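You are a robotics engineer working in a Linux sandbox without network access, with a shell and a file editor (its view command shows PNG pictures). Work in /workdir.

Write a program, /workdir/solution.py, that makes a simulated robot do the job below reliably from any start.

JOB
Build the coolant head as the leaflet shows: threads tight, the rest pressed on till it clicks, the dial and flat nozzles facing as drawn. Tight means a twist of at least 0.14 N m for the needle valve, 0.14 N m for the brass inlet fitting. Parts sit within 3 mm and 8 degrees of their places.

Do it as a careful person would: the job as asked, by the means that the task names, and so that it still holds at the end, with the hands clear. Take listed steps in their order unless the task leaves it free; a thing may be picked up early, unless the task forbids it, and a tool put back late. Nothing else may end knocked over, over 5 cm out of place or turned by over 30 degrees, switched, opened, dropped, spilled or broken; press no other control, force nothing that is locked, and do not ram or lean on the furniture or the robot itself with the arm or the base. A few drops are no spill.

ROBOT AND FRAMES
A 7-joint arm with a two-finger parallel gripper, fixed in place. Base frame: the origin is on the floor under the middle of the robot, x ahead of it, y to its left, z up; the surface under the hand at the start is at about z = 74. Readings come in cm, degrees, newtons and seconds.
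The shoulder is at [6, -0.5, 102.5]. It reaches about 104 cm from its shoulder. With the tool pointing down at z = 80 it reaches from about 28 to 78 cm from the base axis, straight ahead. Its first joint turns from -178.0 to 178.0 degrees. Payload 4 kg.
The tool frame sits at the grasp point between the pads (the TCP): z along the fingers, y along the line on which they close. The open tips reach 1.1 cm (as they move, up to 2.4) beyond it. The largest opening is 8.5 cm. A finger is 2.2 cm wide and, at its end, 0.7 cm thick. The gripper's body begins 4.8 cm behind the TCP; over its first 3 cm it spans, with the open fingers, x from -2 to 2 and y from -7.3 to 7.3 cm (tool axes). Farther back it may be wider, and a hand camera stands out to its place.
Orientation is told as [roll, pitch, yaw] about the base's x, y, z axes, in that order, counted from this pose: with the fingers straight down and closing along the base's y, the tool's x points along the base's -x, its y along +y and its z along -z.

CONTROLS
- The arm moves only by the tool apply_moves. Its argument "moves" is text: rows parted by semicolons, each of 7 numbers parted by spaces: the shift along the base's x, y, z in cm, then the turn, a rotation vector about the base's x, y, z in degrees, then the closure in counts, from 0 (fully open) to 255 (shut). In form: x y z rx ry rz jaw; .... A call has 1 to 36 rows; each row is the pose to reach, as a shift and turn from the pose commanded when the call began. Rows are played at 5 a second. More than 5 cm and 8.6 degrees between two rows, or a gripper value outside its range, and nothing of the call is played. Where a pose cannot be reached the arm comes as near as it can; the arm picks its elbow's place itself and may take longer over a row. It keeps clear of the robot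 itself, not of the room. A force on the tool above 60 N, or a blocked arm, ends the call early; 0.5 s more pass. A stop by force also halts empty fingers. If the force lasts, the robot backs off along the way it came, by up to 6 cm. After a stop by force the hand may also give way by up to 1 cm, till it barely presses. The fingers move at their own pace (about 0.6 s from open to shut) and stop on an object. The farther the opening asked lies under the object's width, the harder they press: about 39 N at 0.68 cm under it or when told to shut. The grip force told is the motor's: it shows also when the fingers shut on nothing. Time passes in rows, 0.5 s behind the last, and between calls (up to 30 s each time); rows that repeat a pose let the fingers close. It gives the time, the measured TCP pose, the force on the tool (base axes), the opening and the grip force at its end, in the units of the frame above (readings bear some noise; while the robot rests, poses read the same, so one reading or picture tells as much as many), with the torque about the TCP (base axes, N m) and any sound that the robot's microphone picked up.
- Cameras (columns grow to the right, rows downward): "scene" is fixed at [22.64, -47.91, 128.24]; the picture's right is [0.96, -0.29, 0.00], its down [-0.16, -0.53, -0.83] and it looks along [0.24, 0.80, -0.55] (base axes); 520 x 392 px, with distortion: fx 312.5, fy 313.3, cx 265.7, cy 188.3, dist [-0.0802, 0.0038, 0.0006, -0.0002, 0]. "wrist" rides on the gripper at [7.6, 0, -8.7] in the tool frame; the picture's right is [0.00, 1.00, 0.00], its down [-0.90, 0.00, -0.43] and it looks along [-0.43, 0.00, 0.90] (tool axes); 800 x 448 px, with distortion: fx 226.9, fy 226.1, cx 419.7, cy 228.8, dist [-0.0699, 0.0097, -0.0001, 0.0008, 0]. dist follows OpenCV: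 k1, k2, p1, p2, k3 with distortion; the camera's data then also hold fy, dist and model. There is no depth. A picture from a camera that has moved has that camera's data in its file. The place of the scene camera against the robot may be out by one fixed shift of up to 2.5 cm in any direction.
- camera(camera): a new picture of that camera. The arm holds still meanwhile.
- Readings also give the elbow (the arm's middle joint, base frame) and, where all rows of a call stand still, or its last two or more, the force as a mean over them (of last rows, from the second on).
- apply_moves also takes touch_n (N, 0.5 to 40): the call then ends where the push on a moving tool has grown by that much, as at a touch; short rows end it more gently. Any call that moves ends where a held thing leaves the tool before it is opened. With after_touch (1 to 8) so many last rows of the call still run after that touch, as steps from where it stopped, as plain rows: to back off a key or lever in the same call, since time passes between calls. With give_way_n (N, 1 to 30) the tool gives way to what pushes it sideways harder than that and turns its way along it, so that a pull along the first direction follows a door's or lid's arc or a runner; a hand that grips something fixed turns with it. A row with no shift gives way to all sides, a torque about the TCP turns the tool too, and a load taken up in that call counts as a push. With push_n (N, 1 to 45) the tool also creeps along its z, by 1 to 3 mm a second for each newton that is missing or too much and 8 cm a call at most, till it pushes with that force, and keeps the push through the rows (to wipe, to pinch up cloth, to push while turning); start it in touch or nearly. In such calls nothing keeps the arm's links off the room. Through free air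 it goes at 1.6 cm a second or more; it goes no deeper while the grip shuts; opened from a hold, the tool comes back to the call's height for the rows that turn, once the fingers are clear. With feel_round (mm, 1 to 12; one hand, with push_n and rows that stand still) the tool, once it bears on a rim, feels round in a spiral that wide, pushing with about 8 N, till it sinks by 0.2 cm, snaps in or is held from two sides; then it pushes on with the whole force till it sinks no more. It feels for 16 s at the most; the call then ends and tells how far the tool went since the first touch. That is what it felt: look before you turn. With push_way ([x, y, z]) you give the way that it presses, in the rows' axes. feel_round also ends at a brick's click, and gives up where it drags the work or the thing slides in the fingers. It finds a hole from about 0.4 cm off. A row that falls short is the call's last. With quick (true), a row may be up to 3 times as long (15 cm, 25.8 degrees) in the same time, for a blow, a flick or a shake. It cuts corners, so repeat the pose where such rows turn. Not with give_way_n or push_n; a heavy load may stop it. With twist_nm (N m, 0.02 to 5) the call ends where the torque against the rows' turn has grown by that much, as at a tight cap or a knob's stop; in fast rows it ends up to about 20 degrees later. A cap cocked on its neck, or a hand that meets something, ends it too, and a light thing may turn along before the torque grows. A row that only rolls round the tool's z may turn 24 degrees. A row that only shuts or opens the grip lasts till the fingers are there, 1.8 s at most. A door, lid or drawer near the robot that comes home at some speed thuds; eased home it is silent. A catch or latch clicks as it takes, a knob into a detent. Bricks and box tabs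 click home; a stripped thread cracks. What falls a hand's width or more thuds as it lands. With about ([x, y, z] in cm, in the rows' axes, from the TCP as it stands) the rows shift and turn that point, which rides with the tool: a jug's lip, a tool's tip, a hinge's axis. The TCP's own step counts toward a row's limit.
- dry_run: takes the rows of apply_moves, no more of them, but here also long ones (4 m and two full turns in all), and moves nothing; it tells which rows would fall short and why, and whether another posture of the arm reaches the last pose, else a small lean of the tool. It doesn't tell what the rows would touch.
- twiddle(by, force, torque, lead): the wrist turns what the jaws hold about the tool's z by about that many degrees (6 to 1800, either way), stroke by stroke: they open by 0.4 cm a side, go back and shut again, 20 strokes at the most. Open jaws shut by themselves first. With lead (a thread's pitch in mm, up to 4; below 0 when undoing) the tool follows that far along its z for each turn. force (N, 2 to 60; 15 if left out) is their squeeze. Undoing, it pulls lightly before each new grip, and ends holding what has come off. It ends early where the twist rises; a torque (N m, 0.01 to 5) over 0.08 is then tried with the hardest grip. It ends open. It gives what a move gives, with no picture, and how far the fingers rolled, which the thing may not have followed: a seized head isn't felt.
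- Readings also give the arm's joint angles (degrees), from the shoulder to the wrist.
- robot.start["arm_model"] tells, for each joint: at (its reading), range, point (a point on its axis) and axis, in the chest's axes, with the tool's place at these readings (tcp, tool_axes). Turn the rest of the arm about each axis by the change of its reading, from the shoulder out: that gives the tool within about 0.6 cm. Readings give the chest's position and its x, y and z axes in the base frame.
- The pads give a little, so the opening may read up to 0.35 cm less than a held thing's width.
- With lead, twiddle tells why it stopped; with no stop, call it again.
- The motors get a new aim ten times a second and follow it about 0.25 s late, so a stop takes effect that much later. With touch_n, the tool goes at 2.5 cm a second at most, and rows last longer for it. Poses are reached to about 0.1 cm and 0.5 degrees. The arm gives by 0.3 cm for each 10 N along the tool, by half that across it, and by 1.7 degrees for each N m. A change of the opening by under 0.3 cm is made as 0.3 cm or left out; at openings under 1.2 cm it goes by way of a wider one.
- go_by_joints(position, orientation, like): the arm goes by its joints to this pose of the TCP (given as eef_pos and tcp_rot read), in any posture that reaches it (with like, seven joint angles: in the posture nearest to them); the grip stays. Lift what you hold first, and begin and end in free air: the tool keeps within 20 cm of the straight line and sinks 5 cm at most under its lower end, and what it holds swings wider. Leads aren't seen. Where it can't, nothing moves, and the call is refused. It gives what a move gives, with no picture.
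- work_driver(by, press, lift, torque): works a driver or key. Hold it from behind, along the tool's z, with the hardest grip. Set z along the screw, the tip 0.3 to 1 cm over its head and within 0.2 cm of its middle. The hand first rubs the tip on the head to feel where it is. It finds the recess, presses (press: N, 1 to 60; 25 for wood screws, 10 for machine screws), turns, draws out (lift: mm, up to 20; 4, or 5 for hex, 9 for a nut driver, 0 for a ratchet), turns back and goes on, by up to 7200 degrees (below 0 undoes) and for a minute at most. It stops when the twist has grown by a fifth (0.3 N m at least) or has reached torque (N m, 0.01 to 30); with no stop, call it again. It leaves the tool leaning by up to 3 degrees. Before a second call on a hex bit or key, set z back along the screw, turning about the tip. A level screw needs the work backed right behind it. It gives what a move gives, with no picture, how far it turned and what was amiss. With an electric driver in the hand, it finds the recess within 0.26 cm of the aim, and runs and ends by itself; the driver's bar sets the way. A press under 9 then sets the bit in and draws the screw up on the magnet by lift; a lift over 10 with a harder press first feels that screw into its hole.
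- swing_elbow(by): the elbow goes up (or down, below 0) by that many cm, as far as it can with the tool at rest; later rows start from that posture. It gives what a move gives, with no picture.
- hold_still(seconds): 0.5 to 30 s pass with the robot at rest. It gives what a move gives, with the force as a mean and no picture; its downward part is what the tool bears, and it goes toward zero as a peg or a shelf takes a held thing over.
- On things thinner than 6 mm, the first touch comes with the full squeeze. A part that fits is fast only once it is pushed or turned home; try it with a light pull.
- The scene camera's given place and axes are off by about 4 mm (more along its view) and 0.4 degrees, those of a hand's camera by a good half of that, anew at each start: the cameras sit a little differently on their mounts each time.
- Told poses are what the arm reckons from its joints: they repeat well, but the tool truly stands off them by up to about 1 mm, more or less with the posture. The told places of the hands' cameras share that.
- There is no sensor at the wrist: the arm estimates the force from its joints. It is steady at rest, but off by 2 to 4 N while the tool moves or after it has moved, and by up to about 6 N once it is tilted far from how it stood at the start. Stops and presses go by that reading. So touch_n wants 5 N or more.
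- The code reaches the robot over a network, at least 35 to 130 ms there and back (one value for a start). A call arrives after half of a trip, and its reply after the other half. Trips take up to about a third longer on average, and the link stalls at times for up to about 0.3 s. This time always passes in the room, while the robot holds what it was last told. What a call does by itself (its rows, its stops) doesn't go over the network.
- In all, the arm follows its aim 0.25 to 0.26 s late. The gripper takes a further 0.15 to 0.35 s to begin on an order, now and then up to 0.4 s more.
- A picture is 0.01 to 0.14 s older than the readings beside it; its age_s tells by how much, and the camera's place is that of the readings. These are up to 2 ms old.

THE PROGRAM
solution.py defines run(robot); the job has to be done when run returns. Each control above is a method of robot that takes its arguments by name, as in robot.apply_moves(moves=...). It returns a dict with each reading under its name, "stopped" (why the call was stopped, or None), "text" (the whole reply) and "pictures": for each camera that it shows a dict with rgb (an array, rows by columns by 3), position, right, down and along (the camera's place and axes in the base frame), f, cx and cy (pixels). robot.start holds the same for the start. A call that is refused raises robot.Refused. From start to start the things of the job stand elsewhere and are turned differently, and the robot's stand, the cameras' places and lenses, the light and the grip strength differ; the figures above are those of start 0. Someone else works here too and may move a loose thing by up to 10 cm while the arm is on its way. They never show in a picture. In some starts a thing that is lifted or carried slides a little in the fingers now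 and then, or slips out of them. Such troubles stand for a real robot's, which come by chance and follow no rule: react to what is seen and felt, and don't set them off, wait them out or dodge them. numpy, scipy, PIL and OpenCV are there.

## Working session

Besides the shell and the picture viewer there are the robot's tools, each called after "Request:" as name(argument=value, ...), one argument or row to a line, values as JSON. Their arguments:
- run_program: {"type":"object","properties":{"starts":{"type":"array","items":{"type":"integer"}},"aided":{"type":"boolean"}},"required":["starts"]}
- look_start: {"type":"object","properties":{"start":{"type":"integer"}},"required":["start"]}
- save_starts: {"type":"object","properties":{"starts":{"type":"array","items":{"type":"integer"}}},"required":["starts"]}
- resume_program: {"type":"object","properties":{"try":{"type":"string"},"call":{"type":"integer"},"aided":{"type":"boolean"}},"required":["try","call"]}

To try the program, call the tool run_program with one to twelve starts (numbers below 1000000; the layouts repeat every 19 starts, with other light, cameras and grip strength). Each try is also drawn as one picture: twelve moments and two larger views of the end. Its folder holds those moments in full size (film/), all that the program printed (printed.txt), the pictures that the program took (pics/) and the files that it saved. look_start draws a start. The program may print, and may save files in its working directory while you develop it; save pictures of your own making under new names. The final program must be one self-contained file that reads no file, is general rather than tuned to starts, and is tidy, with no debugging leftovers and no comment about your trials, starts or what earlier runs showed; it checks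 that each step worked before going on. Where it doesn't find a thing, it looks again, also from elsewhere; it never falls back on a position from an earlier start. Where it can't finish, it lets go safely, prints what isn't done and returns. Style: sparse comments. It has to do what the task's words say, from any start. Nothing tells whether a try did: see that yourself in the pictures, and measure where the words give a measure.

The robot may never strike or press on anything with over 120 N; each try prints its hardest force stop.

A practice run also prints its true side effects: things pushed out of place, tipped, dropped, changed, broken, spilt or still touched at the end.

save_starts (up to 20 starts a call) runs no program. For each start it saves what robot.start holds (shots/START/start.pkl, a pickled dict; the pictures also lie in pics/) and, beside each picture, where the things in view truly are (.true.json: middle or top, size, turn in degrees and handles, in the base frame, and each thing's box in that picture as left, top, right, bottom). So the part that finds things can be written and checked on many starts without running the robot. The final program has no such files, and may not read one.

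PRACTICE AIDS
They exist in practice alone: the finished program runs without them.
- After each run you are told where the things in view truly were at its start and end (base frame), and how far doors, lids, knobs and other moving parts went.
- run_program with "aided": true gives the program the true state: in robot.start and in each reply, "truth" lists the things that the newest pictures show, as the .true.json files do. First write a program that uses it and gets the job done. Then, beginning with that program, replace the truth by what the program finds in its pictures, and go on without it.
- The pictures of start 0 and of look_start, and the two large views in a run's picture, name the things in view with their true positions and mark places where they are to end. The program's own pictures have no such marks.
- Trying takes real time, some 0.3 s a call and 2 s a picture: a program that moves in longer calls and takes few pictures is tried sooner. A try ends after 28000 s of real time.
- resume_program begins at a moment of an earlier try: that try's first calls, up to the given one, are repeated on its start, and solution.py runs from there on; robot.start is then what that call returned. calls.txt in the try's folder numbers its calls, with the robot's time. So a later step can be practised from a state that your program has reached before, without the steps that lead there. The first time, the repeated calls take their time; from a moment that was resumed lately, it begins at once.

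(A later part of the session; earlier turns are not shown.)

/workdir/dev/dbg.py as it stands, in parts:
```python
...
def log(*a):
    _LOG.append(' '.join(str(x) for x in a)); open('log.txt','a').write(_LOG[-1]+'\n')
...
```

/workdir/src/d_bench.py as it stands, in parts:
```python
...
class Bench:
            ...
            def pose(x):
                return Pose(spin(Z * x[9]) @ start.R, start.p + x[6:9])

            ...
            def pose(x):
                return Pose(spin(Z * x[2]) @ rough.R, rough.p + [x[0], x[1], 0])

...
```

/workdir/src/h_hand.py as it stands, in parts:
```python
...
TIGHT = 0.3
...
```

```bash
cd /workdir; grep -v camera runs/019_start19/log.txt | sed -n 18,125p | cut -c1-230
```

```text
   #30 go_by dq 0 t 53.5 p 64.28 -30.62 100.87 q -28 33 0 74 -1 48 1 F 1.7 2.0 -0.3 gap 8.53
> take_stock  cpu 6
  = stock 14 missing [] table 73.89 
      short hose [68.2  -1.19 79.54]  
      long hose [68.21 -5.99 82.44]  
      medium hose [ 68.24 -15.59  80.99]  
      stub hose [ 53.36 -13.07  74.89]  
      needle valve [67.28 28.34 75.05]  
      needle valve [66.98 20.27 75.05]  
      needle valve [46.22 34.44 75.05]  
      needle valve [48.87 22.62 75.05]  
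      pressure gauge [42.86 15.96 74.99]  
      inlet fitting [69.55 36.89 75.19]  
      stopper [65.74 13.71 74.89]  
      round nozzle [44.95  1.58 74.79]  
      flat nozzle [42.12 -8.57 74.72]  
      needle nozzle [ 61.86 -25.01  74.63]  
      fan nozzle [ 68.79 -23.27  74.72] 
> take needle valve  G(r0.4 c0.9 t28 w2.6 o5.0 sq1) cpu 25
   #32 apply 1r [0.02 -0.05 1.97 0.13 0.05 0.03 0]  t 77.5 p 64.18 -30.63 102.84 q -28 32 1 72 -1 52 1 F -1.0 1.5 0.0 gap 8.53
   #33 apply 3r [0 0 0 0 0 0 30]  t 78.9 p 64.24 -30.64 102.91 q -28 32 1 72 -1 52 1 F 0.3 0.9 0.3 gap 7.51
   #34 go_by dq 1 t 86.5 p 48.37 34.0 81.43 q 22 62 -18 56 -4 84 136 F -0.2 -0.6 -0.1 gap 7.51
  = refit 0 needle valve like 0.98 sight 1.00 mid [46.29 34.43 75.05] moved [ 0.07 -0.01  0.  ] turn 0.4 
   #36 apply 3r [0 0 0 0 0 0 106]  t 88.6 p 48.37 34.02 81.43 q 22 62 -18 56 -4 84 136 F -0.3 -0.6 -0.0 gap 4.99
   #37 apply 3r [-0.49 -0.14 0.31 13.3 -2.75 2.99 106]  t 89.7 p 47.92 33.83 81.78 q 13 58 -24 68 -6 71 149 F -1.0 0.7 -2.3 gap 5.04
   #38 apply 9r [0 0 -4.5 0 0 0 106] {'touch_n': 8} t 92.0 p 47.91 33.83 77.17 q 14 62 -23 69 -7 67 151 F -0.4 0.8 0.0 gap 4.99
   #39 apply 3r [0 0 0 0 0 0 255]  t 93.6 p 47.89 33.8 77.24 q 14 62 -23 69 -7 67 151 F 0.2 0.5 -0.5 gap 2.55
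   #40 apply 4r [0 0 4.5 0 0 0 255]  t 94.9 p 47.9 33.82 81.8 q 14 58 -24 68 -7 71 149 F -1.2 0.9 -1.9 gap 2.55
> insert  cpu 25
   #41 go_by_joints REFUSED it found no way there; nothing moved
   #42 go_by dq 2 t 109.9 p 52.96 26.79 84.21 q 33 42 30 124 -113 56 -32 F 1.1 1.9 -1.4 gap 2.55
  = inhand 1 needle valve like 0.81 -> 0.84 end moved [ 0.63  1.06 -0.11] turn 4.1 
   #44 apply 4r [0 0 -1.9 0 0 0 255] {'touch_n': 8} t 111.3 p 52.98 26.76 82.24 q 32 46 30 125 -117 58 -29 F 1.8 0.9 -1.4 gap 2.55
   #45 apply 1r [0.02 -0.01 -0.18 0 0 0 255]  t 112.1 p 53.01 26.79 82.06 q 32 46 29 125 -117 58 -28 F 1.8 1.2 -1.4 gap 2.55
   #46 apply 8r [0 0 -1.6 0 0 0 255] {'touch_n': 6} t 113.7 p 53.0 26.78 81.61 q 32 47 29 125 -118 58 -28 F 0.9 -0.3 0.8 gap 2.55 stopped in row 5: the force on the tool changed by as much as was asked; the commanded pose now lies
   #47 apply 10r [0 0 0 0 0 0 255] {'push_n': 10, 'feel_round': 5, 'push_way': [0, 0, -1]} t 119.4 p 53.3 26.54 80.82 q 31 48 29 125 -119 60 -26 F 0.8 0.6 7.0 gap 2.55 the tool went since the first touch: [0.3, -0.25, -0.76] stopp
  = push 10 went [ 0.3  -0.24 -0.79] click False
   #48 apply 3r [0 0 0 0 0 0 142]  t 120.9 p 53.3 26.54 80.82 q 31 48 29 125 -119 60 -26 F 1.7 0.9 1.0 gap 3.72
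   #49 apply 4r [0 0 4.5 0 0 0 142]  t 122.4 p 53.35 26.55 85.32 q 32 41 29 124 -112 55 -32 F 0.3 0.5 -2.4 gap 3.72
> fasten needle valve cpu 25
   #50 apply 3r [0 0 0 0 0 0 30]  t 124.2 p 53.34 26.56 85.31 q 32 41 29 124 -112 55 -32 F 0.3 0.5 -2.4 gap 7.51
   #51 go_by dq 0 t 130.4 p 54.09 28.18 88.09 q 32 42 3 76 -2 62 1 F -0.6 0.1 -0.2 gap 7.51
   #52 apply 1r [0 0 -2 0 0 0 30]  t 131.2 p 54.12 28.16 86.11 q 32 43 3 78 -2 59 1 F -0.1 -0.5 1.6 gap 7.57
  = refit 2 needle valve like 0.97 sight 0.67 mid [54.04 28.16 78.68] moved [-0.02  0.    0.  ] turn 3.0 
   #54 apply 3r [0 0 0 0 0 0 131]  t 132.9 p 54.07 28.21 86.02 q 32 43 3 78 -2 59 1 F -0.1 -0.7 1.5 gap 4.11
   #55 apply 1r [0 0 0 0 0 3.02 131]  t 133.7 p 54.06 28.22 86.02 q 31 43 2 78 -2 59 4 F 0.0 -1.0 0.2 gap 4.11
   #56 apply 9r [0 0 -4.5 0 0 0 131] {'touch_n': 8} t 136.0 p 54.0 28.15 81.49 q 31 47 2 80 -2 53 4 F 0.2 -0.7 0.7 gap 4.11
   #57 twidd {'by': 1800, 'force': 15, 'torque': 0.3, 'lead': 1.5} t 200.1 p 54.22 28.07 81.27 q 52 52 43 82 -39 61 -169 F -0.0 -0.5 0.7 gap 3.85 fingers rolled: 920.0 strokes: 6
   #58 twidd {'by': 1800, 'force': 15, 'torque': 0.3, 'lead': 1.5} t 226.5 p 54.19 28.06 81.29 q 45 48 26 82 -24 55 -112 F -0.4 0.7 -1.1 gap 3.85 fingers rolled: 143.0 strokes: 3 stopped: the twist at the wrist rose to the torque 
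   #59 apply 3r [0 0 0 0 0 0 131]  t 227.7 p 54.19 28.06 81.29 q 45 48 26 82 -24 55 -112 F -0.5 0.8 -1.0 gap 4.11
   #60 apply 4r [0 0 4.5 0 0 0 131]  t 229.0 p 54.17 28.04 85.81 q 45 45 28 80 -22 61 -113 F -1.2 0.3 -2.0 gap 4.11
> take needle valve  G(r0.5 c1.0 t31 w2.6 o5.0 sq1) cpu 27
   #61 apply 2r [-0.02 -0.02 2.02 -0.02 -0.1 -0 131]  t 231.1 p 54.19 28.09 87.86 q 46 43 28 78 -22 63 -114 F -0.4 -0.4 -1.4 gap 4.16
   #62 apply 3r [0 0 0 0 0 0 30]  t 232.8 p 54.17 28.05 87.79 q 46 43 28 78 -22 63 -114 F -0.3 -0.2 -0.7 gap 7.51
   #63 go_by dq 2 t 235.7 p 66.32 29.74 81.74 q 42 70 10 35 20 84 -81 F 0.4 -0.4 0.8 gap 7.57
  = refit 3 needle valve like 0.98 sight 1.00 mid [67.26 28.35 75.05] moved [-0.03  0.01  0.  ] turn 0.6 
   #65 apply 3r [0 0 0 0 0 0 106]  t 237.6 p 66.31 29.74 81.73 q 42 70 10 35 20 84 -81 F 0.4 -0.3 1.0 gap 4.97
   #66 apply 1r [-0.04 0 0 -0 0 0.64 106]  t 238.3 p 66.29 29.74 81.71 q 42 70 10 36 20 83 -81 F 1.5 0.0 0.9 gap 4.97
   #67 apply 9r [0 0 -4.5 0 -0 0 106] {'touch_n': 8} t 240.6 p 66.29 29.72 77.22 q 42 73 11 37 20 79 -83 F 1.6 0.5 1.4 gap 4.97
   #68 apply 3r [0 0 0 0 0 0 255]  t 242.2 p 66.28 29.72 77.23 q 42 73 11 37 20 79 -83 F 1.6 0.4 1.6 gap 2.6
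   #69 apply 4r [0 0 4.5 0 0 0 255]  t 243.5 p 66.22 29.76 81.8 q 42 70 11 36 20 83 -81 F 1.6 -0.3 -1.6 gap 2.6
> insert  cpu 27
   #70 go_by dq 78 t 245.4 p 63.68 28.26 82.43 q 39 66 10 41 12 83 -82 F 0.1 0.6 0.7 gap 0.0 stopped: the held thing left the tool; the commanded pose is now the measured one
!! insert the hand was stopped on its way
> back_off cpu 27
   #71 apply 4r [0 0 4.5 0 0 0 255]  t 246.8 p 63.64 28.41 86.86 q 39 64 11 38 12 89 -80 F 2.3 1.0 -1.0 gap 0.0
> lay_down cpu 27
   #72 apply 3r [0 0 0 0 0 0 165]  t 248.5 p 63.63 28.42 86.84 q 39 64 11 38 12 89 -80 F 2.3 1.0 -1.1 gap 2.99
!! lay_down the needle valve slipped out
> back_off cpu 27
> find_again needle valve  cpu 27
   #73 apply 3r [0 0 0 0 0 0 0]  t 250.3 p 63.63 28.41 86.84 q 39 64 11 38 12 89 -80 F 2.3 1.0 -1.0 gap 8.53
   #74 go_by dq 0 t 259.6 p 59.48 13.47 95.73 q 13 37 -2 71 1 73 90 F 0.6 0.3 -0.7 gap 8.53
   #76 go_by dq 0 t 264.6 p 57.67 24.16 95.92 q 29 21 6 109 -10 15 9 F 1.2 -0.7 -0.9 gap 8.53
   #78 go_by dq 1 t 270.4 p 50.71 32.31 95.66 q 38 37 3 71 -2 72 -89 F 1.2 0.3 0.4 gap 8.53
> take needle valve  G(r0.6 c1.0 t31 w2.6 o5.0 sq1) cpu 29
   #80 apply 3r [0 0 0 0 0 0 30]  t 273.7 p 50.67 32.34 95.68 q 37 37 3 71 -2 72 -89 F 0.6 0.4 -0.1 gap 7.51
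   #81 go_by dq 2 t 285.4 p 67.59 18.71 81.77 q -5 62 -19 58 -16 64 128 F 0.0 0.6 -1.8 gap 7.51
  = refit 4 needle valve like 0.98 sight 1.00 mid [67.   20.25 75.05] moved [ 0.02 -0.02  0.  ] turn 0.3 
   #83 apply 3r [0 0 0 0 0 0 106]  t 287.4 p 67.61 18.69 81.73 q -5 62 -19 58 -16 65 128 F 0.1 -0.0 -1.1 gap 4.91
   #84 apply 1r [0.01 -0.02 0 0 0 -0.26 106]  t 288.1 p 67.61 18.69 81.73 q -5 62 -19 58 -16 65 128 F 0.2 -0.2 -1.0 gap 4.91
   #85 apply 9r [0 0 -4.5 0 0 0 106] {'touch_n': 8} t 290.5 p 67.6 18.65 77.24 q -5 65 -18 59 -17 60 131 F 1.0 2.2 -0.2 gap 4.91
   #86 apply 3r [0 0 0 0 0 0 255]  t 292.2 p 67.59 18.66 77.22 q -5 65 -18 60 -17 60 131 F 1.0 2.2 -0.3 gap 2.55
   #87 apply 4r [0 0 4.5 0 0 0 255]  t 293.6 p 67.59 18.69 81.77 q -5 61 -18 59 -16 64 128 F -0.8 -0.4 -2.7 gap 2.55
> insert  cpu 29
   #88 go_by dq 0 t 308.4 p 52.98 21.4 86.16 q 4 36 2 124 -104 41 -27 F 1.4 0.9 -1.4 gap 2.55
   #89 apply 1r [0 0 -2 0 0 0 255]  t 309.1 p 52.98 21.4 84.1 q 4 39 2 125 -109 42 -21 F 1.4 1.3 -0.5 gap 2.55
  = inhand 5 needle valve like 0.81 -> 0.84 end moved [ 0.53  0.87 -0.04] turn 3.4 
   #91 apply 4r [0 0 -1.9 0 0 0 255] {'touch_n': 8} t 310.6 p 53.03 21.38 82.2 q 5 42 3 125 -112 44 -17 F 2.2 1.6 -0.8 gap 2.55
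   #92 apply 1r [-0.01 0.01 -0.15 0 0 0 255]  t 311.3 p 53.01 21.4 82.09 q 5 42 3 125 -112 44 -17 F 2.2 0.7 -0.6 gap 2.55
   #93 apply 8r [0 0 -1.6 0 0 0 255] {'touch_n': 6} t 313.1 p 53.05 21.34 81.58 q 5 43 3 125 -113 44 -16 F 1.3 1.2 0.5 gap 2.55 stopped in row 6: the force on the tool changed by as much as was asked; the commanded pose now lies o
   #94 apply 10r [0 0 0 0 0 0 255] {'push_n': 10, 'feel_round': 5, 'push_way': [0, 0, -1]} t 318.5 p 53.28 21.16 80.79 q 4 45 4 125 -115 47 -13 F 0.8 0.5 5.9 gap 2.55 the tool went since the first touch: [0.24, -0.22, -0.77] stopp
  = push 10 went [ 0.23 -0.18 -0.79] click False
   #95 apply 3r [0 0 0 0 0 0 142]  t 319.8 p 53.28 21.15 80.78 q 4 45 4 125 -115 47 -13 F 0.8 0.6 0.7 gap 3.72
   #96 apply 4r [0 0 4.5 0 0 0 142]  t 321.1 p 53.28 21.12 85.28 q 4 38 2 125 -108 43 -22 F 1.7 0.7 -2.0 gap 3.72
> fasten needle valve cpu 30
   #97 apply 3r [0 0 0 0 0 0 30]  t 323.0 p 53.3 21.12 85.3 q 4 38 2 125 -108 43 -22 F 1.7 0.8 -2.1 gap 7.51
   #98 go_by dq 0 t 329.1 p 54.06 22.73 88.07 q 26 38 2 83 -1 58 6 F -1.4 1.1 -0.9 gap 7.51
   #99 apply 1r [0 0 -2 0 0 0 30]  t 329.8 p 54.04 22.79 86.03 q 26 40 2 84 -1 56 6 F -0.5 0.6 0.7 gap 7.51
  = refit 6 needle valve like 0.97 sight 0.44 mid [53.95 22.79 78.67] moved [-0.1   0.03  0.  ] turn 0.4 
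   #101 apply 3r [0 0 0 0 0 0 131]  t 331.8 p 54.05 22.73 86.02 q 26 40 2 84 -1 56 6 F -0.5 0.6 0.5 gap 4.11
   #102 apply 1r [0 0 0 0 0 -0.35 131]  t 332.5 p 54.05 22.73 86.03 q 26 40 2 84 -1 56 6 F -0.4 0.6 0.5 gap 4.11
   #103 apply 9r [0 0 -4.5 0 0 0 131] {'touch_n': 8} t 334.8 p 54.12 22.77 81.58 q 26 44 1 86 -1 50 6 F -0.7 0.6 0.1 gap 4.11
   #104 twidd {'by': 1800, 'force': 15, 'torque': 0.3, 'lead': 1.5} t 398.1 p 54.22 22.68 81.32 q 50 50 45 88 -40 58 -165 F -0.3 0.5 -0.5 gap 3.85 fingers rolled: 920.0 strokes: 6
   #105 twidd {'by': 1800, 'force': 15, 'torque': 0.3, 'lead': 1.5} t 424.6 p 54.19 22.64 81.36 q 41 46 27 87 -24 53 -105 F 0.3 0.6 0.4 gap 3.85 fingers rolled: 144.0 strokes: 3 stopped: the twist at the wrist rose to the torque a
   #106 apply 3r [0 0 0 0 0 0 131]  t 425.8 p 54.19 22.64 81.36 q 41 46 27 87 -24 53 -105 F 0.2 0.5 0.5 gap 4.11
   #107 apply 4r [0 0 4.5 0 0 0 131]  t 427.1 p 54.15 22.63 85.88 q 42 42 29 85 -22 58 -106 F 0.9 -0.7 -1.3 gap 4.11
> take needle valve  G(r0.1 c0.1 t20 w2.6 o5.0 sq0) cpu 31
```

View /workdir/runs/019_start19/fits.jpg

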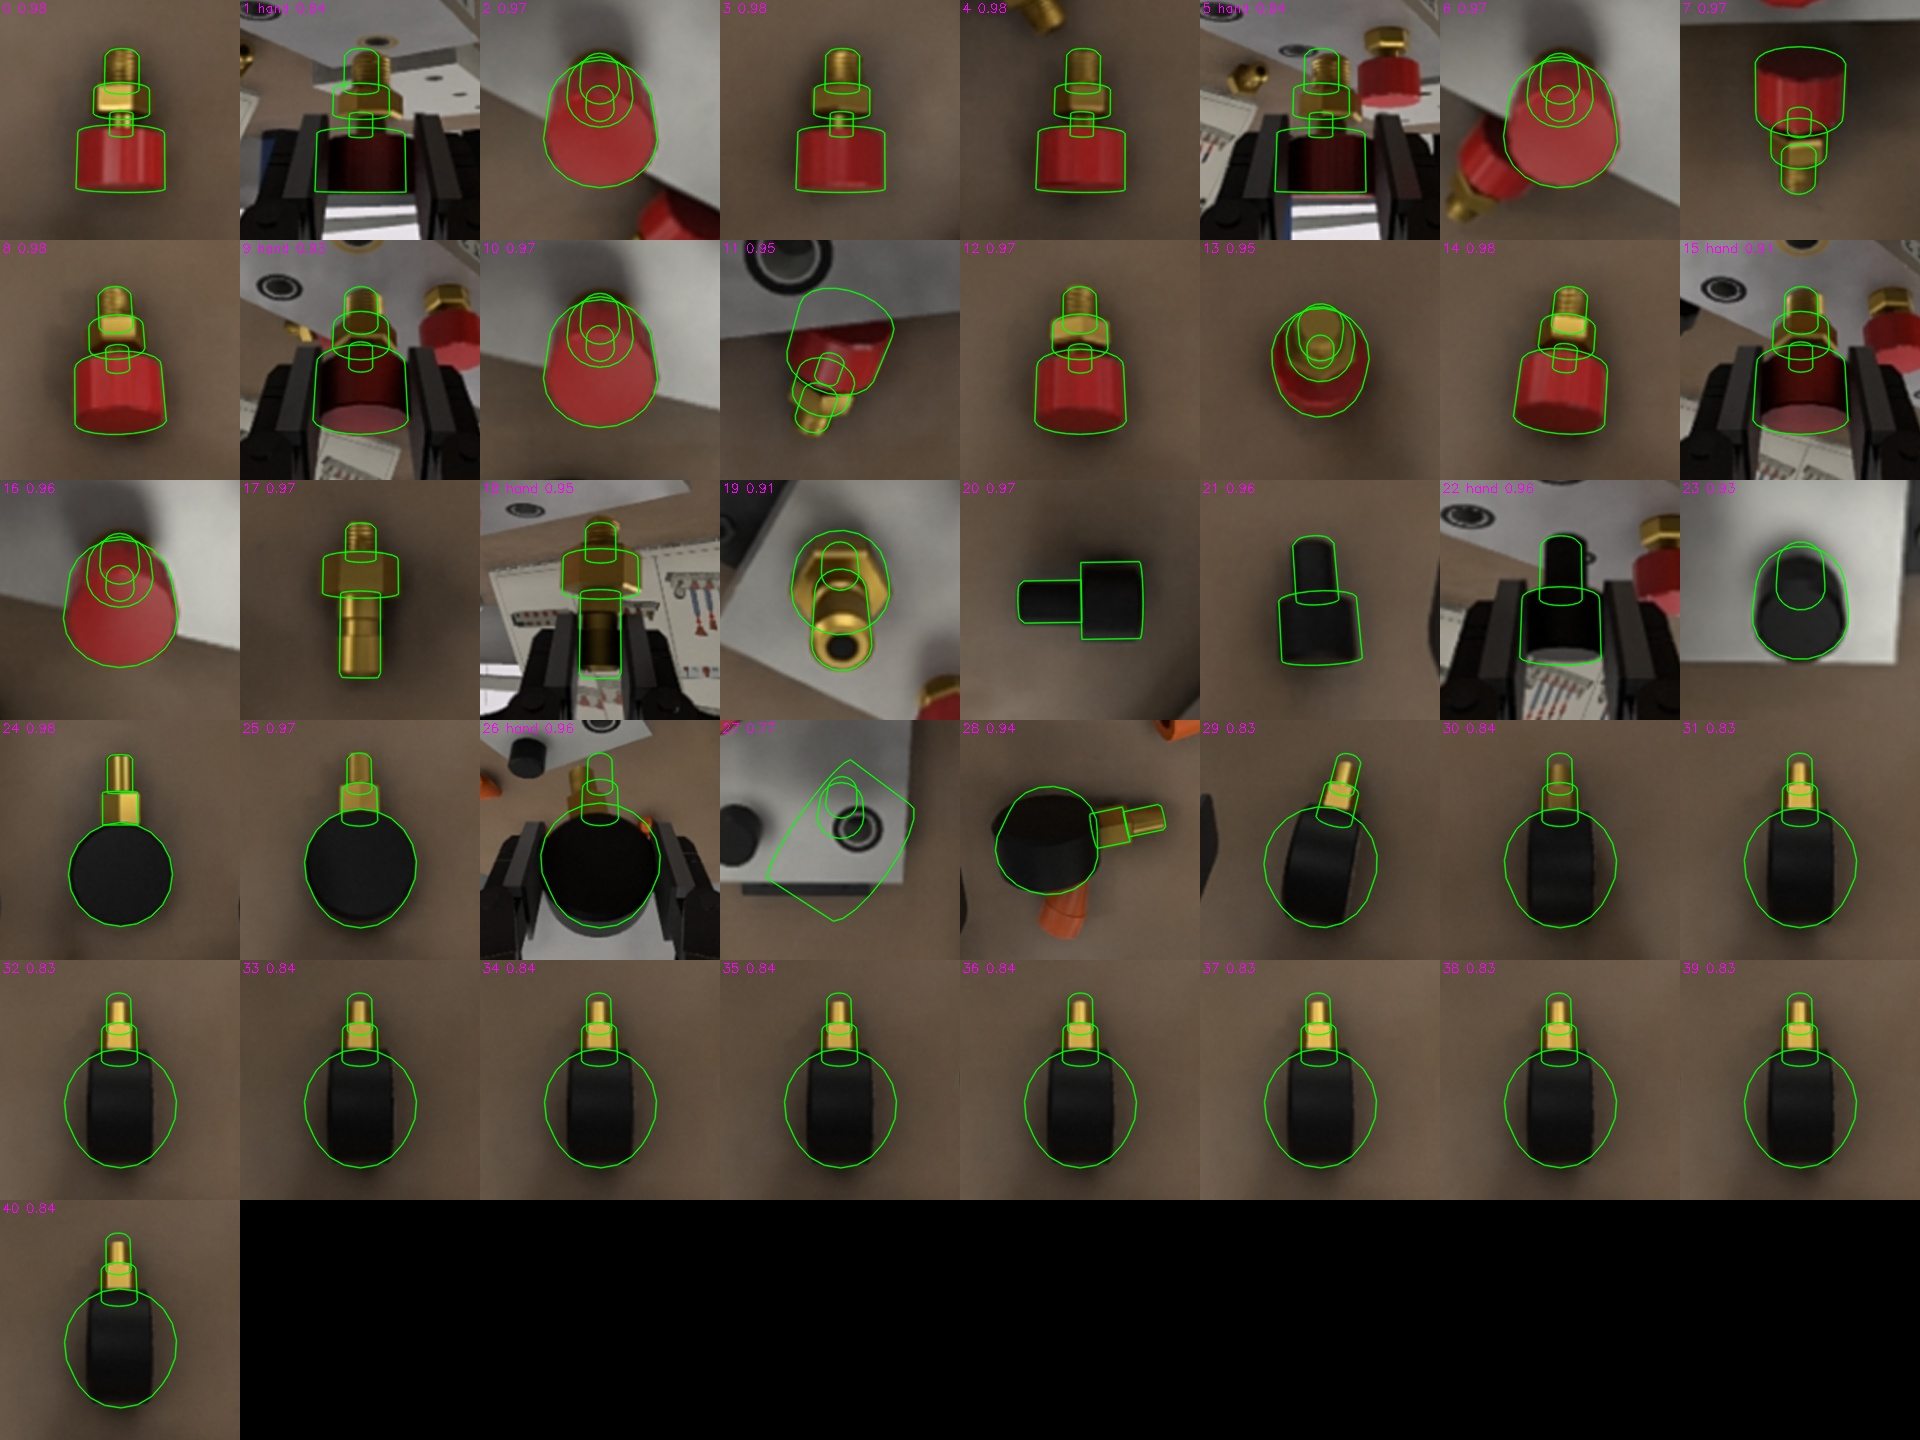

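```bash
cd /workdir && cat > dev/lg.sh <<'EOF'
# usage: lg.sh RUNDIR [from] [to] : condensed log
grep -E "^>|^!!|^  =|stopped|heard|REFUSED|twidd|Error|255\]  t.*3r" /workdir/runs/$1/log.txt | sed -E 's/ q( -?[0-9]+){7}//; s/the commanded pose.*//; s/the force on the tool changed.*/touch/; s/ cpu [0-9]+//; s/\{[^}]*\}//; s/ t [0-9.]+ / /; s/the twist at the wrist rose.*/TIGHT/; s/fingers rolled/roll/; s/the tool went since the first touch/went/; s/ +/ /g' | sed -n "${2:-1},${3:-999}p" | cut -c1-${4:-170}
EOF
sh dev/lg.sh 019_start19 28 125
```

```text
> insert 
 = inhand 5 needle valve like 0.81 -> 0.84 end moved [ 0.53 0.87 -0.04] turn 3.4 
 #93 apply 8r [0 0 -1.6 0 0 0 255] p 53.05 21.34 81.58 F 1.3 1.2 0.5 gap 2.55 stopped in row 6: touch
 #94 apply 10r [0 0 0 0 0 0 255] p 53.28 21.16 80.79 F 0.8 0.5 5.9 gap 2.55 went: [0.24, -0.22, -0.77] stopped in row 10: it sank and bears again, or is held from two sid
 = push 10 went [ 0.23 -0.18 -0.79] click False
> fasten needle valve
 = refit 6 needle valve like 0.97 sight 0.44 mid [53.95 22.79 78.67] moved [-0.1 0.03 0. ] turn 0.4 
 #104 twidd p 54.22 22.68 81.32 F -0.3 0.5 -0.5 gap 3.85 roll: 920.0 strokes: 6
 #105 twidd p 54.19 22.64 81.36 F 0.3 0.6 0.4 gap 3.85 roll: 144.0 strokes: 3 stopped: TIGHT
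> take needle valve G(r0.1 c0.1 t20 w2.6 o5.0 sq0)
 = refit 7 needle valve like 0.97 sight 1.00 mid [48.8 22.69 75.05] moved [-0.07 0.06 0. ] turn 0.6 
> lay_down
 #120 apply 6r [0 0 -1.5 0 0 0 255] p 40.24 35.17 78.34 F 0.7 1.2 1.8 gap 2.55 stopped in row 3: touch
> take needle valve G(r0.0 c0.8 t45 w2.6 o5.0 sq1)
 = refit 8 needle valve like 0.98 sight 1.00 mid [40.45 35.28 75.05] moved [ 0.48 -0.36 0. ] turn 2.2 
> insert 
 = inhand 9 needle valve like 0.91 -> 0.93 end moved [ 0.46 0.47 -0.3 ] turn 2.2 
 #137 apply 8r [0 0 -1.6 0 0 0 255] p 53.51 16.55 81.29 F 2.9 -0.3 1.3 gap 2.55 stopped in row 8: touch
> fasten needle valve
 = refit 10 needle valve like 0.97 sight 0.67 mid [54.04 17.35 78.68] moved [-0.01 -0.01 0. ] turn 5.2 
 #146 twidd p 54.19 17.28 81.45 F -0.2 0.4 -1.1 gap 3.85 roll: 920.0 strokes: 6
 #147 twidd p 54.18 17.26 81.43 F 0.1 0.3 -1.4 gap 3.85 roll: 143.0 strokes: 3 stopped: TIGHT
> take needle valve G(r1.8 c0.0 t0 w2.7 o5.1 sq0)
 = refit 11 needle valve like 0.95 sight 0.74 mid [63.06 23.01 75.05] moved [ 0.13 -0.03 0. ] turn 0.0 propped
> lay_down
> take needle valve G(r0.0 c0.8 t45 w2.6 o5.0 sq1)
 = refit 12 needle valve like 0.97 sight 1.00 mid [40.01 35.68 75.05] moved [0.04 0.05 0. ] turn 0.0 
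> insert 
 #175 go_by dq 210 p 42.31 31.25 80.95 F 0.5 -0.1 -0.4 gap 0.0 stopped: the held thing left the tool; 
!! insert the hand was stopped on its way
> back_off
> lay_down
!! lay_down the needle valve slipped out
> back_off
> find_again needle valve 
> take needle valve G(r0.0 c1.4 t58 w2.6 o5.0 sq0)
 = refit 13 needle valve like 0.95 sight 0.99 mid [42.66 29.06 75.99] moved [ 0.04 -0.07 0. ] turn 1.1 
> lay_down
> take needle valve G(r0.0 c0.8 t45 w2.6 o5.0 sq1)
 = refit 14 needle valve like 0.98 sight 1.00 mid [39.52 35.5 75.05] moved [-0.55 -0.11 0. ] turn 4.7 
> insert 
 = inhand 15 needle valve like 0.88 -> 0.91 end moved [ 0.68 0.68 -0.48] turn 2.7 
 #214 apply 8r [0 0 -1.6 0 0 0 255] p 53.29 11.28 82.0 F 0.1 -0.1 1.6 gap 2.55 stopped in row 5: touch
 #215 apply 10r [0 0 0 0 0 0 255] p 53.44 11.14 81.26 F 2.2 -1.7 9.1 gap 2.55 went: [-0.02, -0.02, -0.02] stopped in row 10: it sank and bears again, or is held from two 
 = push 10 went [ 0.15 -0.14 -0.74] click False
> fasten needle valve
 = refit 16 needle valve like 0.96 sight 0.66 mid [54.09 11.99 78.68] moved [0.03 0.03 0. ] turn 5.5 
 #224 twidd p 54.21 11.87 81.37 F -1.5 0.5 0.3 gap 3.85 roll: 930.0 strokes: 6
 #225 twidd p 54.2 11.94 81.34 F -0.6 0.0 -0.3 gap 3.85 roll: 143.0 strokes: 3 stopped: TIGHT
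> take inlet fitting G(r0.0 c1.3 t38 w1.4 o3.8 sq1)
 = refit 17 inlet fitting like 0.97 sight 1.00 mid [69.45 36.83 75.19] moved [-0.1 -0.06 0. ] turn 0.1 
> insert 
 = inhand 18 inlet fitting like 0.89 -> 0.95 end moved [ 0.13 -0.08 -0.31] turn 7.0 
 #243 apply 8r [0 0 -1.6 0 0 0 255] p 55.04 34.29 82.17 F 2.0 -1.3 2.9 gap 1.48 stopped in row 8: touch
> fasten inlet fitting
 = refit 19 inlet fitting like 0.91 sight 0.55 mid [56.44 33.6 79.47] moved [0.09 0.03 0. ] turn 1.9 
 #255 twidd p 56.48 33.54 80.62 F -0.5 0.5 0.7 gap 4.11 roll: 900.0 strokes: 6
 #256 twidd p 56.5 33.54 80.66 F 0.4 -0.5 0.3 gap 4.11 roll: 159.0 strokes: 3 stopped: TIGHT
> take stopper G(r0.2 c0.1 t20 w3.1 o5.5 sq0)
 = refit 20 stopper like 0.97 sight 0.99 mid [65.63 13.73 74.89] moved [-0.11 0.02 0. ] turn 1.5 
> lay_down
 #270 apply 6r [0 0 -3 0 0 0 255] p 43.62 31.89 79.43 F -0.5 -0.1 2.5 gap 1.04 stopped in row 4: the held thing left the tool; 
> take stopper G(r0.0 c1.3 t51 w2.0 o4.4 sq1)
 = refit 21 stopper like 0.96 sight 0.99 mid [42.15 29.41 74.89] moved [-1.26 -2.11 0. ] turn 1.2 
> insert 
 = inhand 22 stopper like 0.90 -> 0.96 end moved [ 0.54 0.54 -0.45] turn 8.8 
 #286 apply 7r [0 0 -1.31 0 0 0 255] p 52.93 5.38 81.19 F 0.5 -0.3 1.7 gap 1.95 stopped in row 6: touch
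 #287 apply 10r [0 0 0 0 0 0 255] p 53.08 5.32 79.95 F 0.4 0.2 7.9 gap 1.95 went: [0.17, -0.06, -1.25] stopped in row 10: it sank and bears again, or is held from two sid
 = push 10 went [ 0.15 -0.06 -1.24] click False
> fasten stopper
 = refit 23 stopper like 0.93 sight 0.22 mid [54.39 6.6 77.81] moved [0.33 0.04 0. ] turn 0.4 
 = push 32 went [ 0.05 -0.09 -0.05] click False
 #299 apply 10r [0 0 0 0 0 0 255] p 54.13 6.5 80.52 F -2.2 1.5 10.4 gap 1.95 went: [0.01, 0.09, -0.13] heard: snap stopped in row 10: it sank and bears again, or is held 
 = push 42 went [ 0. 0.07 -0.13] click True
> take pressure gauge G(r0.4 c1.6 t28 w4.2 o6.6 sq1)
 = refit 24 pressure gauge like 0.98 sight 1.00 mid [42.85 16.03 74.99] moved [-0.02 0.06 0. ] turn 0.4 
> insert 
 #311 go_by_joints REFUSED it found no way there; nothing moved
!! insert there is no clear way for the hand
> back_off
> lay_down
> take pressure gauge G(r0.0 c1.2 t57 w4.2 o6.6 sq1)
 = refit 25 pressure gauge like 0.97 sight 1.00 mid [38.56 35.56 74.99] moved [-0.04 -0.14 0. ] turn 0.7 
> insert 
 = inhand 26 pressure gauge like 0.81 -> 0.96 end moved [-1.32 -2.3 0.71] turn 27.9 USED
 #333 apply 10r [0 0 -2 0 0 0 255] p 59.86 6.52 83.36 F -0.1 0.2 2.1 gap 4.11 stopped in row 8: touch
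> fasten pressure gauge
 = refit 27 pressure gauge like 0.77 sight 0.45 mid [58.12 7.92 80.41] moved [-0.54 1.36 0. ] turn 36.8 
!! fasten the pressure gauge has left its seat
> back_off
> find_again pressure gauge 
> take pressure gauge G(r0.0 c0.0 t0 w7.1 o8.5 sq0)
 = refit 28 pressure gauge like 0.94 sight 1.00 mid [45.29 -1.84 74.99] moved [0.48 0.16 0. ] turn 14.2 
> lay_down
> take pressure gauge G(r0.0 c1.2 t57 w4.2 o6.6 sq1)
 = refit 29 pressure gauge like 0.83 sight 1.00 mid [37.98 35.67 74.99] moved [-0.18 0.14 0. ] turn 12.9 
> lay_down
 #368 go_by_joints REFUSED it found no way there; nothing moved
```

```bash
cd /workdir && grep -E "#(29[5-9]|30[5-9]|31[0-9]|32[0-9]|33[0-6]|36[5-9]|370) " runs/019_start19/log.txt | grep -v camera | sed -E 's/the commanded pose.*//; s/\{[^}]*\}//' | cut -c1-210; ls runs/019_start19/pics | sed -n '40,60p' | tr '\n' ' '; sed -n 41,42p runs/019_start19/calls.txt | cut -c1-300;  grep -E "^ *(311|368)" runs/019_start19/calls.txt | cut -c1-300
```

```text
   #295 apply 9r [0 0 -4.5 0 0 0 148]  t 1097.1 p 54.07 6.54 80.7 q 8 40 1 97 -1 43 -6 F 0.0 0.8 2.3 gap 3.59
   #296 apply 3r [0 0 0 0 0 0 255]  t 1098.6 p 54.08 6.52 80.7 q 8 40 1 97 -1 43 -6 F 0.2 0.4 2.1 gap 1.95
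   #297 apply 1r [0 0 0 0 0 0 255]  t 1099.4 p 54.08 6.52 80.7 q 8 40 1 97 -1 43 -6 F 0.2 0.1 2.0 gap 1.95
   #298 apply 10r [0 0 0 0 0 0 255]  t 1116.5 p 54.13 6.43 80.65 q 7 40 0 97 -1 42 -4 F -0.8 0.4 8.8 gap 1.95 the tool went since the first touch: [0.02, -0.11, -0.01]
   #299 apply 10r [0 0 0 0 0 0 255]  t 1125.1 p 54.13 6.5 80.52 q 8 41 1 96 0 44 -5 F -2.2 1.5 10.4 gap 1.95 the tool went since the first touch: [0.01, 0.09, -0.13] heard: snap stopped in row 10: it sank and b
   #306 apply 3r [0 0 0 0 0 0 58]  t 1141.3 p 44.96 15.8 81.16 q -1 54 -30 82 11 75 146 F -0.6 -0.8 0.5 gap 6.55
   #307 apply 1r [-0.02 0.08 0 -0 -0 0.37 58]  t 1142.0 p 45.03 15.88 81.17 q 0 54 -30 81 12 75 147 F -1.5 -0.7 0.5 gap 6.55
   #308 apply 9r [0 0 -4.5 0 0 -0 58]  t 1144.3 p 44.96 15.88 76.68 q 0 58 -29 82 13 70 147 F -0.3 0.5 1.2 gap 6.55
   #309 apply 3r [0 0 0 0 0 0 255]  t 1145.9 p 44.94 15.87 76.65 q 0 58 -29 82 13 70 147 F -0.3 0.5 1.3 gap 4.21
   #310 apply 4r [0 0 4.5 0 0 0 255]  t 1147.2 p 45.02 15.92 81.15 q -1 54 -30 81 12 75 146 F -1.1 0.0 -2.4 gap 4.21
   #311 go_by_joints REFUSED it found no way there; nothing moved
   #312 apply 4r [0 0 4.5 0 0 0 255]  t 1148.7 p 44.94 15.91 85.62 q -1 50 -32 80 11 80 146 F -1.8 -0.1 -1.9 gap 4.21
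   #313 go_by dq 0 t 1151.7 p 39.66 33.83 81.12 q 20 42 -11 103 -32 41 117 F -0.5 -1.0 0.4 gap 4.21
   #314 apply 6r [0 0 -3 0 0 0 255]  t 1153.4 p 39.63 33.88 78.18 q 19 46 -12 103 -33 37 120 F -1.5 -1.3 -0.6 gap 4.21
   #315 apply 6r [0 0 -1.5 0 0 0 255]  t 1155.2 p 39.63 33.87 76.67 q 19 48 -13 103 -33 35 120 F 0.0 -0.3 0.0 gap 4.21
   #316 apply 3r [0 0 0 0 0 0 82]  t 1156.7 p 39.63 33.87 76.67 q 19 48 -13 103 -33 35 120 F -0.2 -0.4 0.2 gap 5.77
   #317 apply 4r [0 0 4.5 0 0 0 82]  t 1158.0 p 39.67 33.86 81.24 q 19 42 -12 103 -31 41 116 F 0.1 0.3 -2.2 gap 5.77
   #318 apply 3r [0 0 0 0 0 0 30]  t 1160.2 p 39.61 33.82 81.15 q 19 42 -12 103 -31 41 116 F -0.3 0.1 -2.3 gap 7.57
   #319 go_by dq 0 t 1162.1 p 39.83 33.58 82.87 q -6 58 -31 99 -38 51 135 F -1.0 0.5 -1.6 gap 7.57
   #320 apply 1r [0 0 -2 0 0 0 30]  t 1162.8 p 39.75 33.63 80.84 q -6 61 -31 98 -37 49 136 F 0.2 -0.4 0.8 gap 7.57
   #322 apply 3r [0 0 0 0 0 0 58]  t 1164.9 p 39.75 33.6 80.81 q -6 61 -31 98 -37 49 136 F -0.1 -0.3 0.9 gap 6.55
   #323 apply 1r [0.01 -0.12 0 0 -0 0.69 58]  t 1165.6 p 39.78 33.45 80.81 q -6 61 -31 98 -37 50 136 F -0.2 -0.2 -0.6 gap 6.55
   #324 apply 9r [0 0 -4.5 0 0 0 58]  t 1168.0 p 39.75 33.5 76.36 q -6 67 -30 97 -36 47 139 F 0.3 -0.2 -0.3 gap 6.55
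   #325 apply 3r [0 0 0 0 0 0 255]  t 1170.0 p 39.75 33.5 76.38 q -6 67 -30 97 -36 47 139 F 0.3 -0.3 -0.2 gap 4.21
   #326 apply 4r [0 0 4.5 0 0 0 255]  t 1171.3 p 39.74 33.5 80.79 q -6 61 -31 98 -37 50 136 F -1.0 0.4 -2.9 gap 4.21
   #327 go_by dq 1 t 1178.5 p 52.25 6.75 104.82 q 25 41 9 56 17 108 45 F 0.7 -0.2 -2.0 gap 4.11
   #328 apply 13r [7.12 1.04 -19 0 0 0 255]  t 1181.7 p 59.33 7.8 85.76 q 23 60 8 52 15 94 40 F -1.2 -0.1 0.9 gap 4.11
   #330 go_by dq 1 t 1185.0 p 59.71 6.56 86.37 q 7 44 1 75 -2 66 -5 F 0.3 -0.6 -1.0 gap 4.11
   #331 apply 4r [0 0 -1.9 0 0 0 255]  t 1186.3 p 59.76 6.55 84.51 q 7 46 1 76 -2 64 -5 F 0.2 0.1 1.1 gap 4.11
   #332 apply 1r [0.06 0 -0.22 0 0 0 255]  t 1187.1 p 59.82 6.49 84.2 q 7 46 1 76 -2 64 -5 F -0.2 -0.1 0.6 gap 4.11
   #333 apply 10r [0 0 -2 0 0 0 255]  t 1189.2 p 59.86 6.52 83.36 q 7 47 1 76 -2 63 -5 F -0.1 0.2 2.1 gap 4.11 stopped in row 8: the force on the tool changed by as much as was asked; 
   #334 apply 3r [0 0 0 0 0 0 94]  t 1190.7 p 59.86 6.52 83.36 q 7 47 1 76 -2 63 -5 F -0.0 0.2 1.7 gap 5.41
   #335 apply 4r [0 0 4.5 0 0 0 94]  t 1192.1 p 59.8 6.54 87.8 q 7 44 1 73 -2 68 -6 F 0.3 0.4 -0.8 gap 5.41
   #336 apply 3r [0 0 0 0 0 0 30]  t 1193.7 p 59.8 6.54 87.82 q 7 44 1 73 -2 68 -6 F 0.4 0.3 -0.6 gap 7.51
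   #365 apply 3r [0 0 0 0 0 0 255]  t 1256.3 p 38.68 33.36 76.17 q -19 76 -42 109 -43 29 148 F 0.2 -1.2 -1.2 gap 2.21
   #366 apply 4r [0 0 4.5 0 0 0 255]  t 1257.6 p 38.65 33.33 80.71 q -20 70 -44 111 -44 31 144 F 1.0 0.8 -4.2 gap 2.21
   #367 apply 5r [-0.04 0.01 7.05 0.03 -0.08 -0.19 255]  t 1259.3 p 38.61 33.33 87.71 q -21 59 -46 113 -45 36 137 F 1.0 0.6 -4.0 gap 2.21
   #368 go_by_joints REFUSED it found no way there; nothing moved
   #369 go_by dq 1 t 1267.1 p 33.45 31.72 106.78 q 44 15 -2 85 -5 80 0 F -0.4 0.7 -1.3 gap 2.21
   #370 go_by dq 0 t 1275.4 p 33.26 39.03 80.63 q 112 66 38 98 34 51 -136 F 3.7 -2.1 -0.6 gap 2.21
079_wrist.png 092_wrist.json 092_wrist.png 094_wrist.json 094_wrist.png 096_wrist.json 096_wrist.png 100_wrist.json 100_wrist.png 110_wrist.json 110_wrist.png 121_wrist.json 121_wrist.png 134_wrist.json 134_wrist.png 150_wrist.json 150_wrist.png 159_wrist.json 159_wrist.png 168_wrist.json 168_wrist.png 41 109.9 s go_by_joints
42 109.9 s camera
311 1151.7 s go_by_joints
368 1277.2 s apply_moves
```

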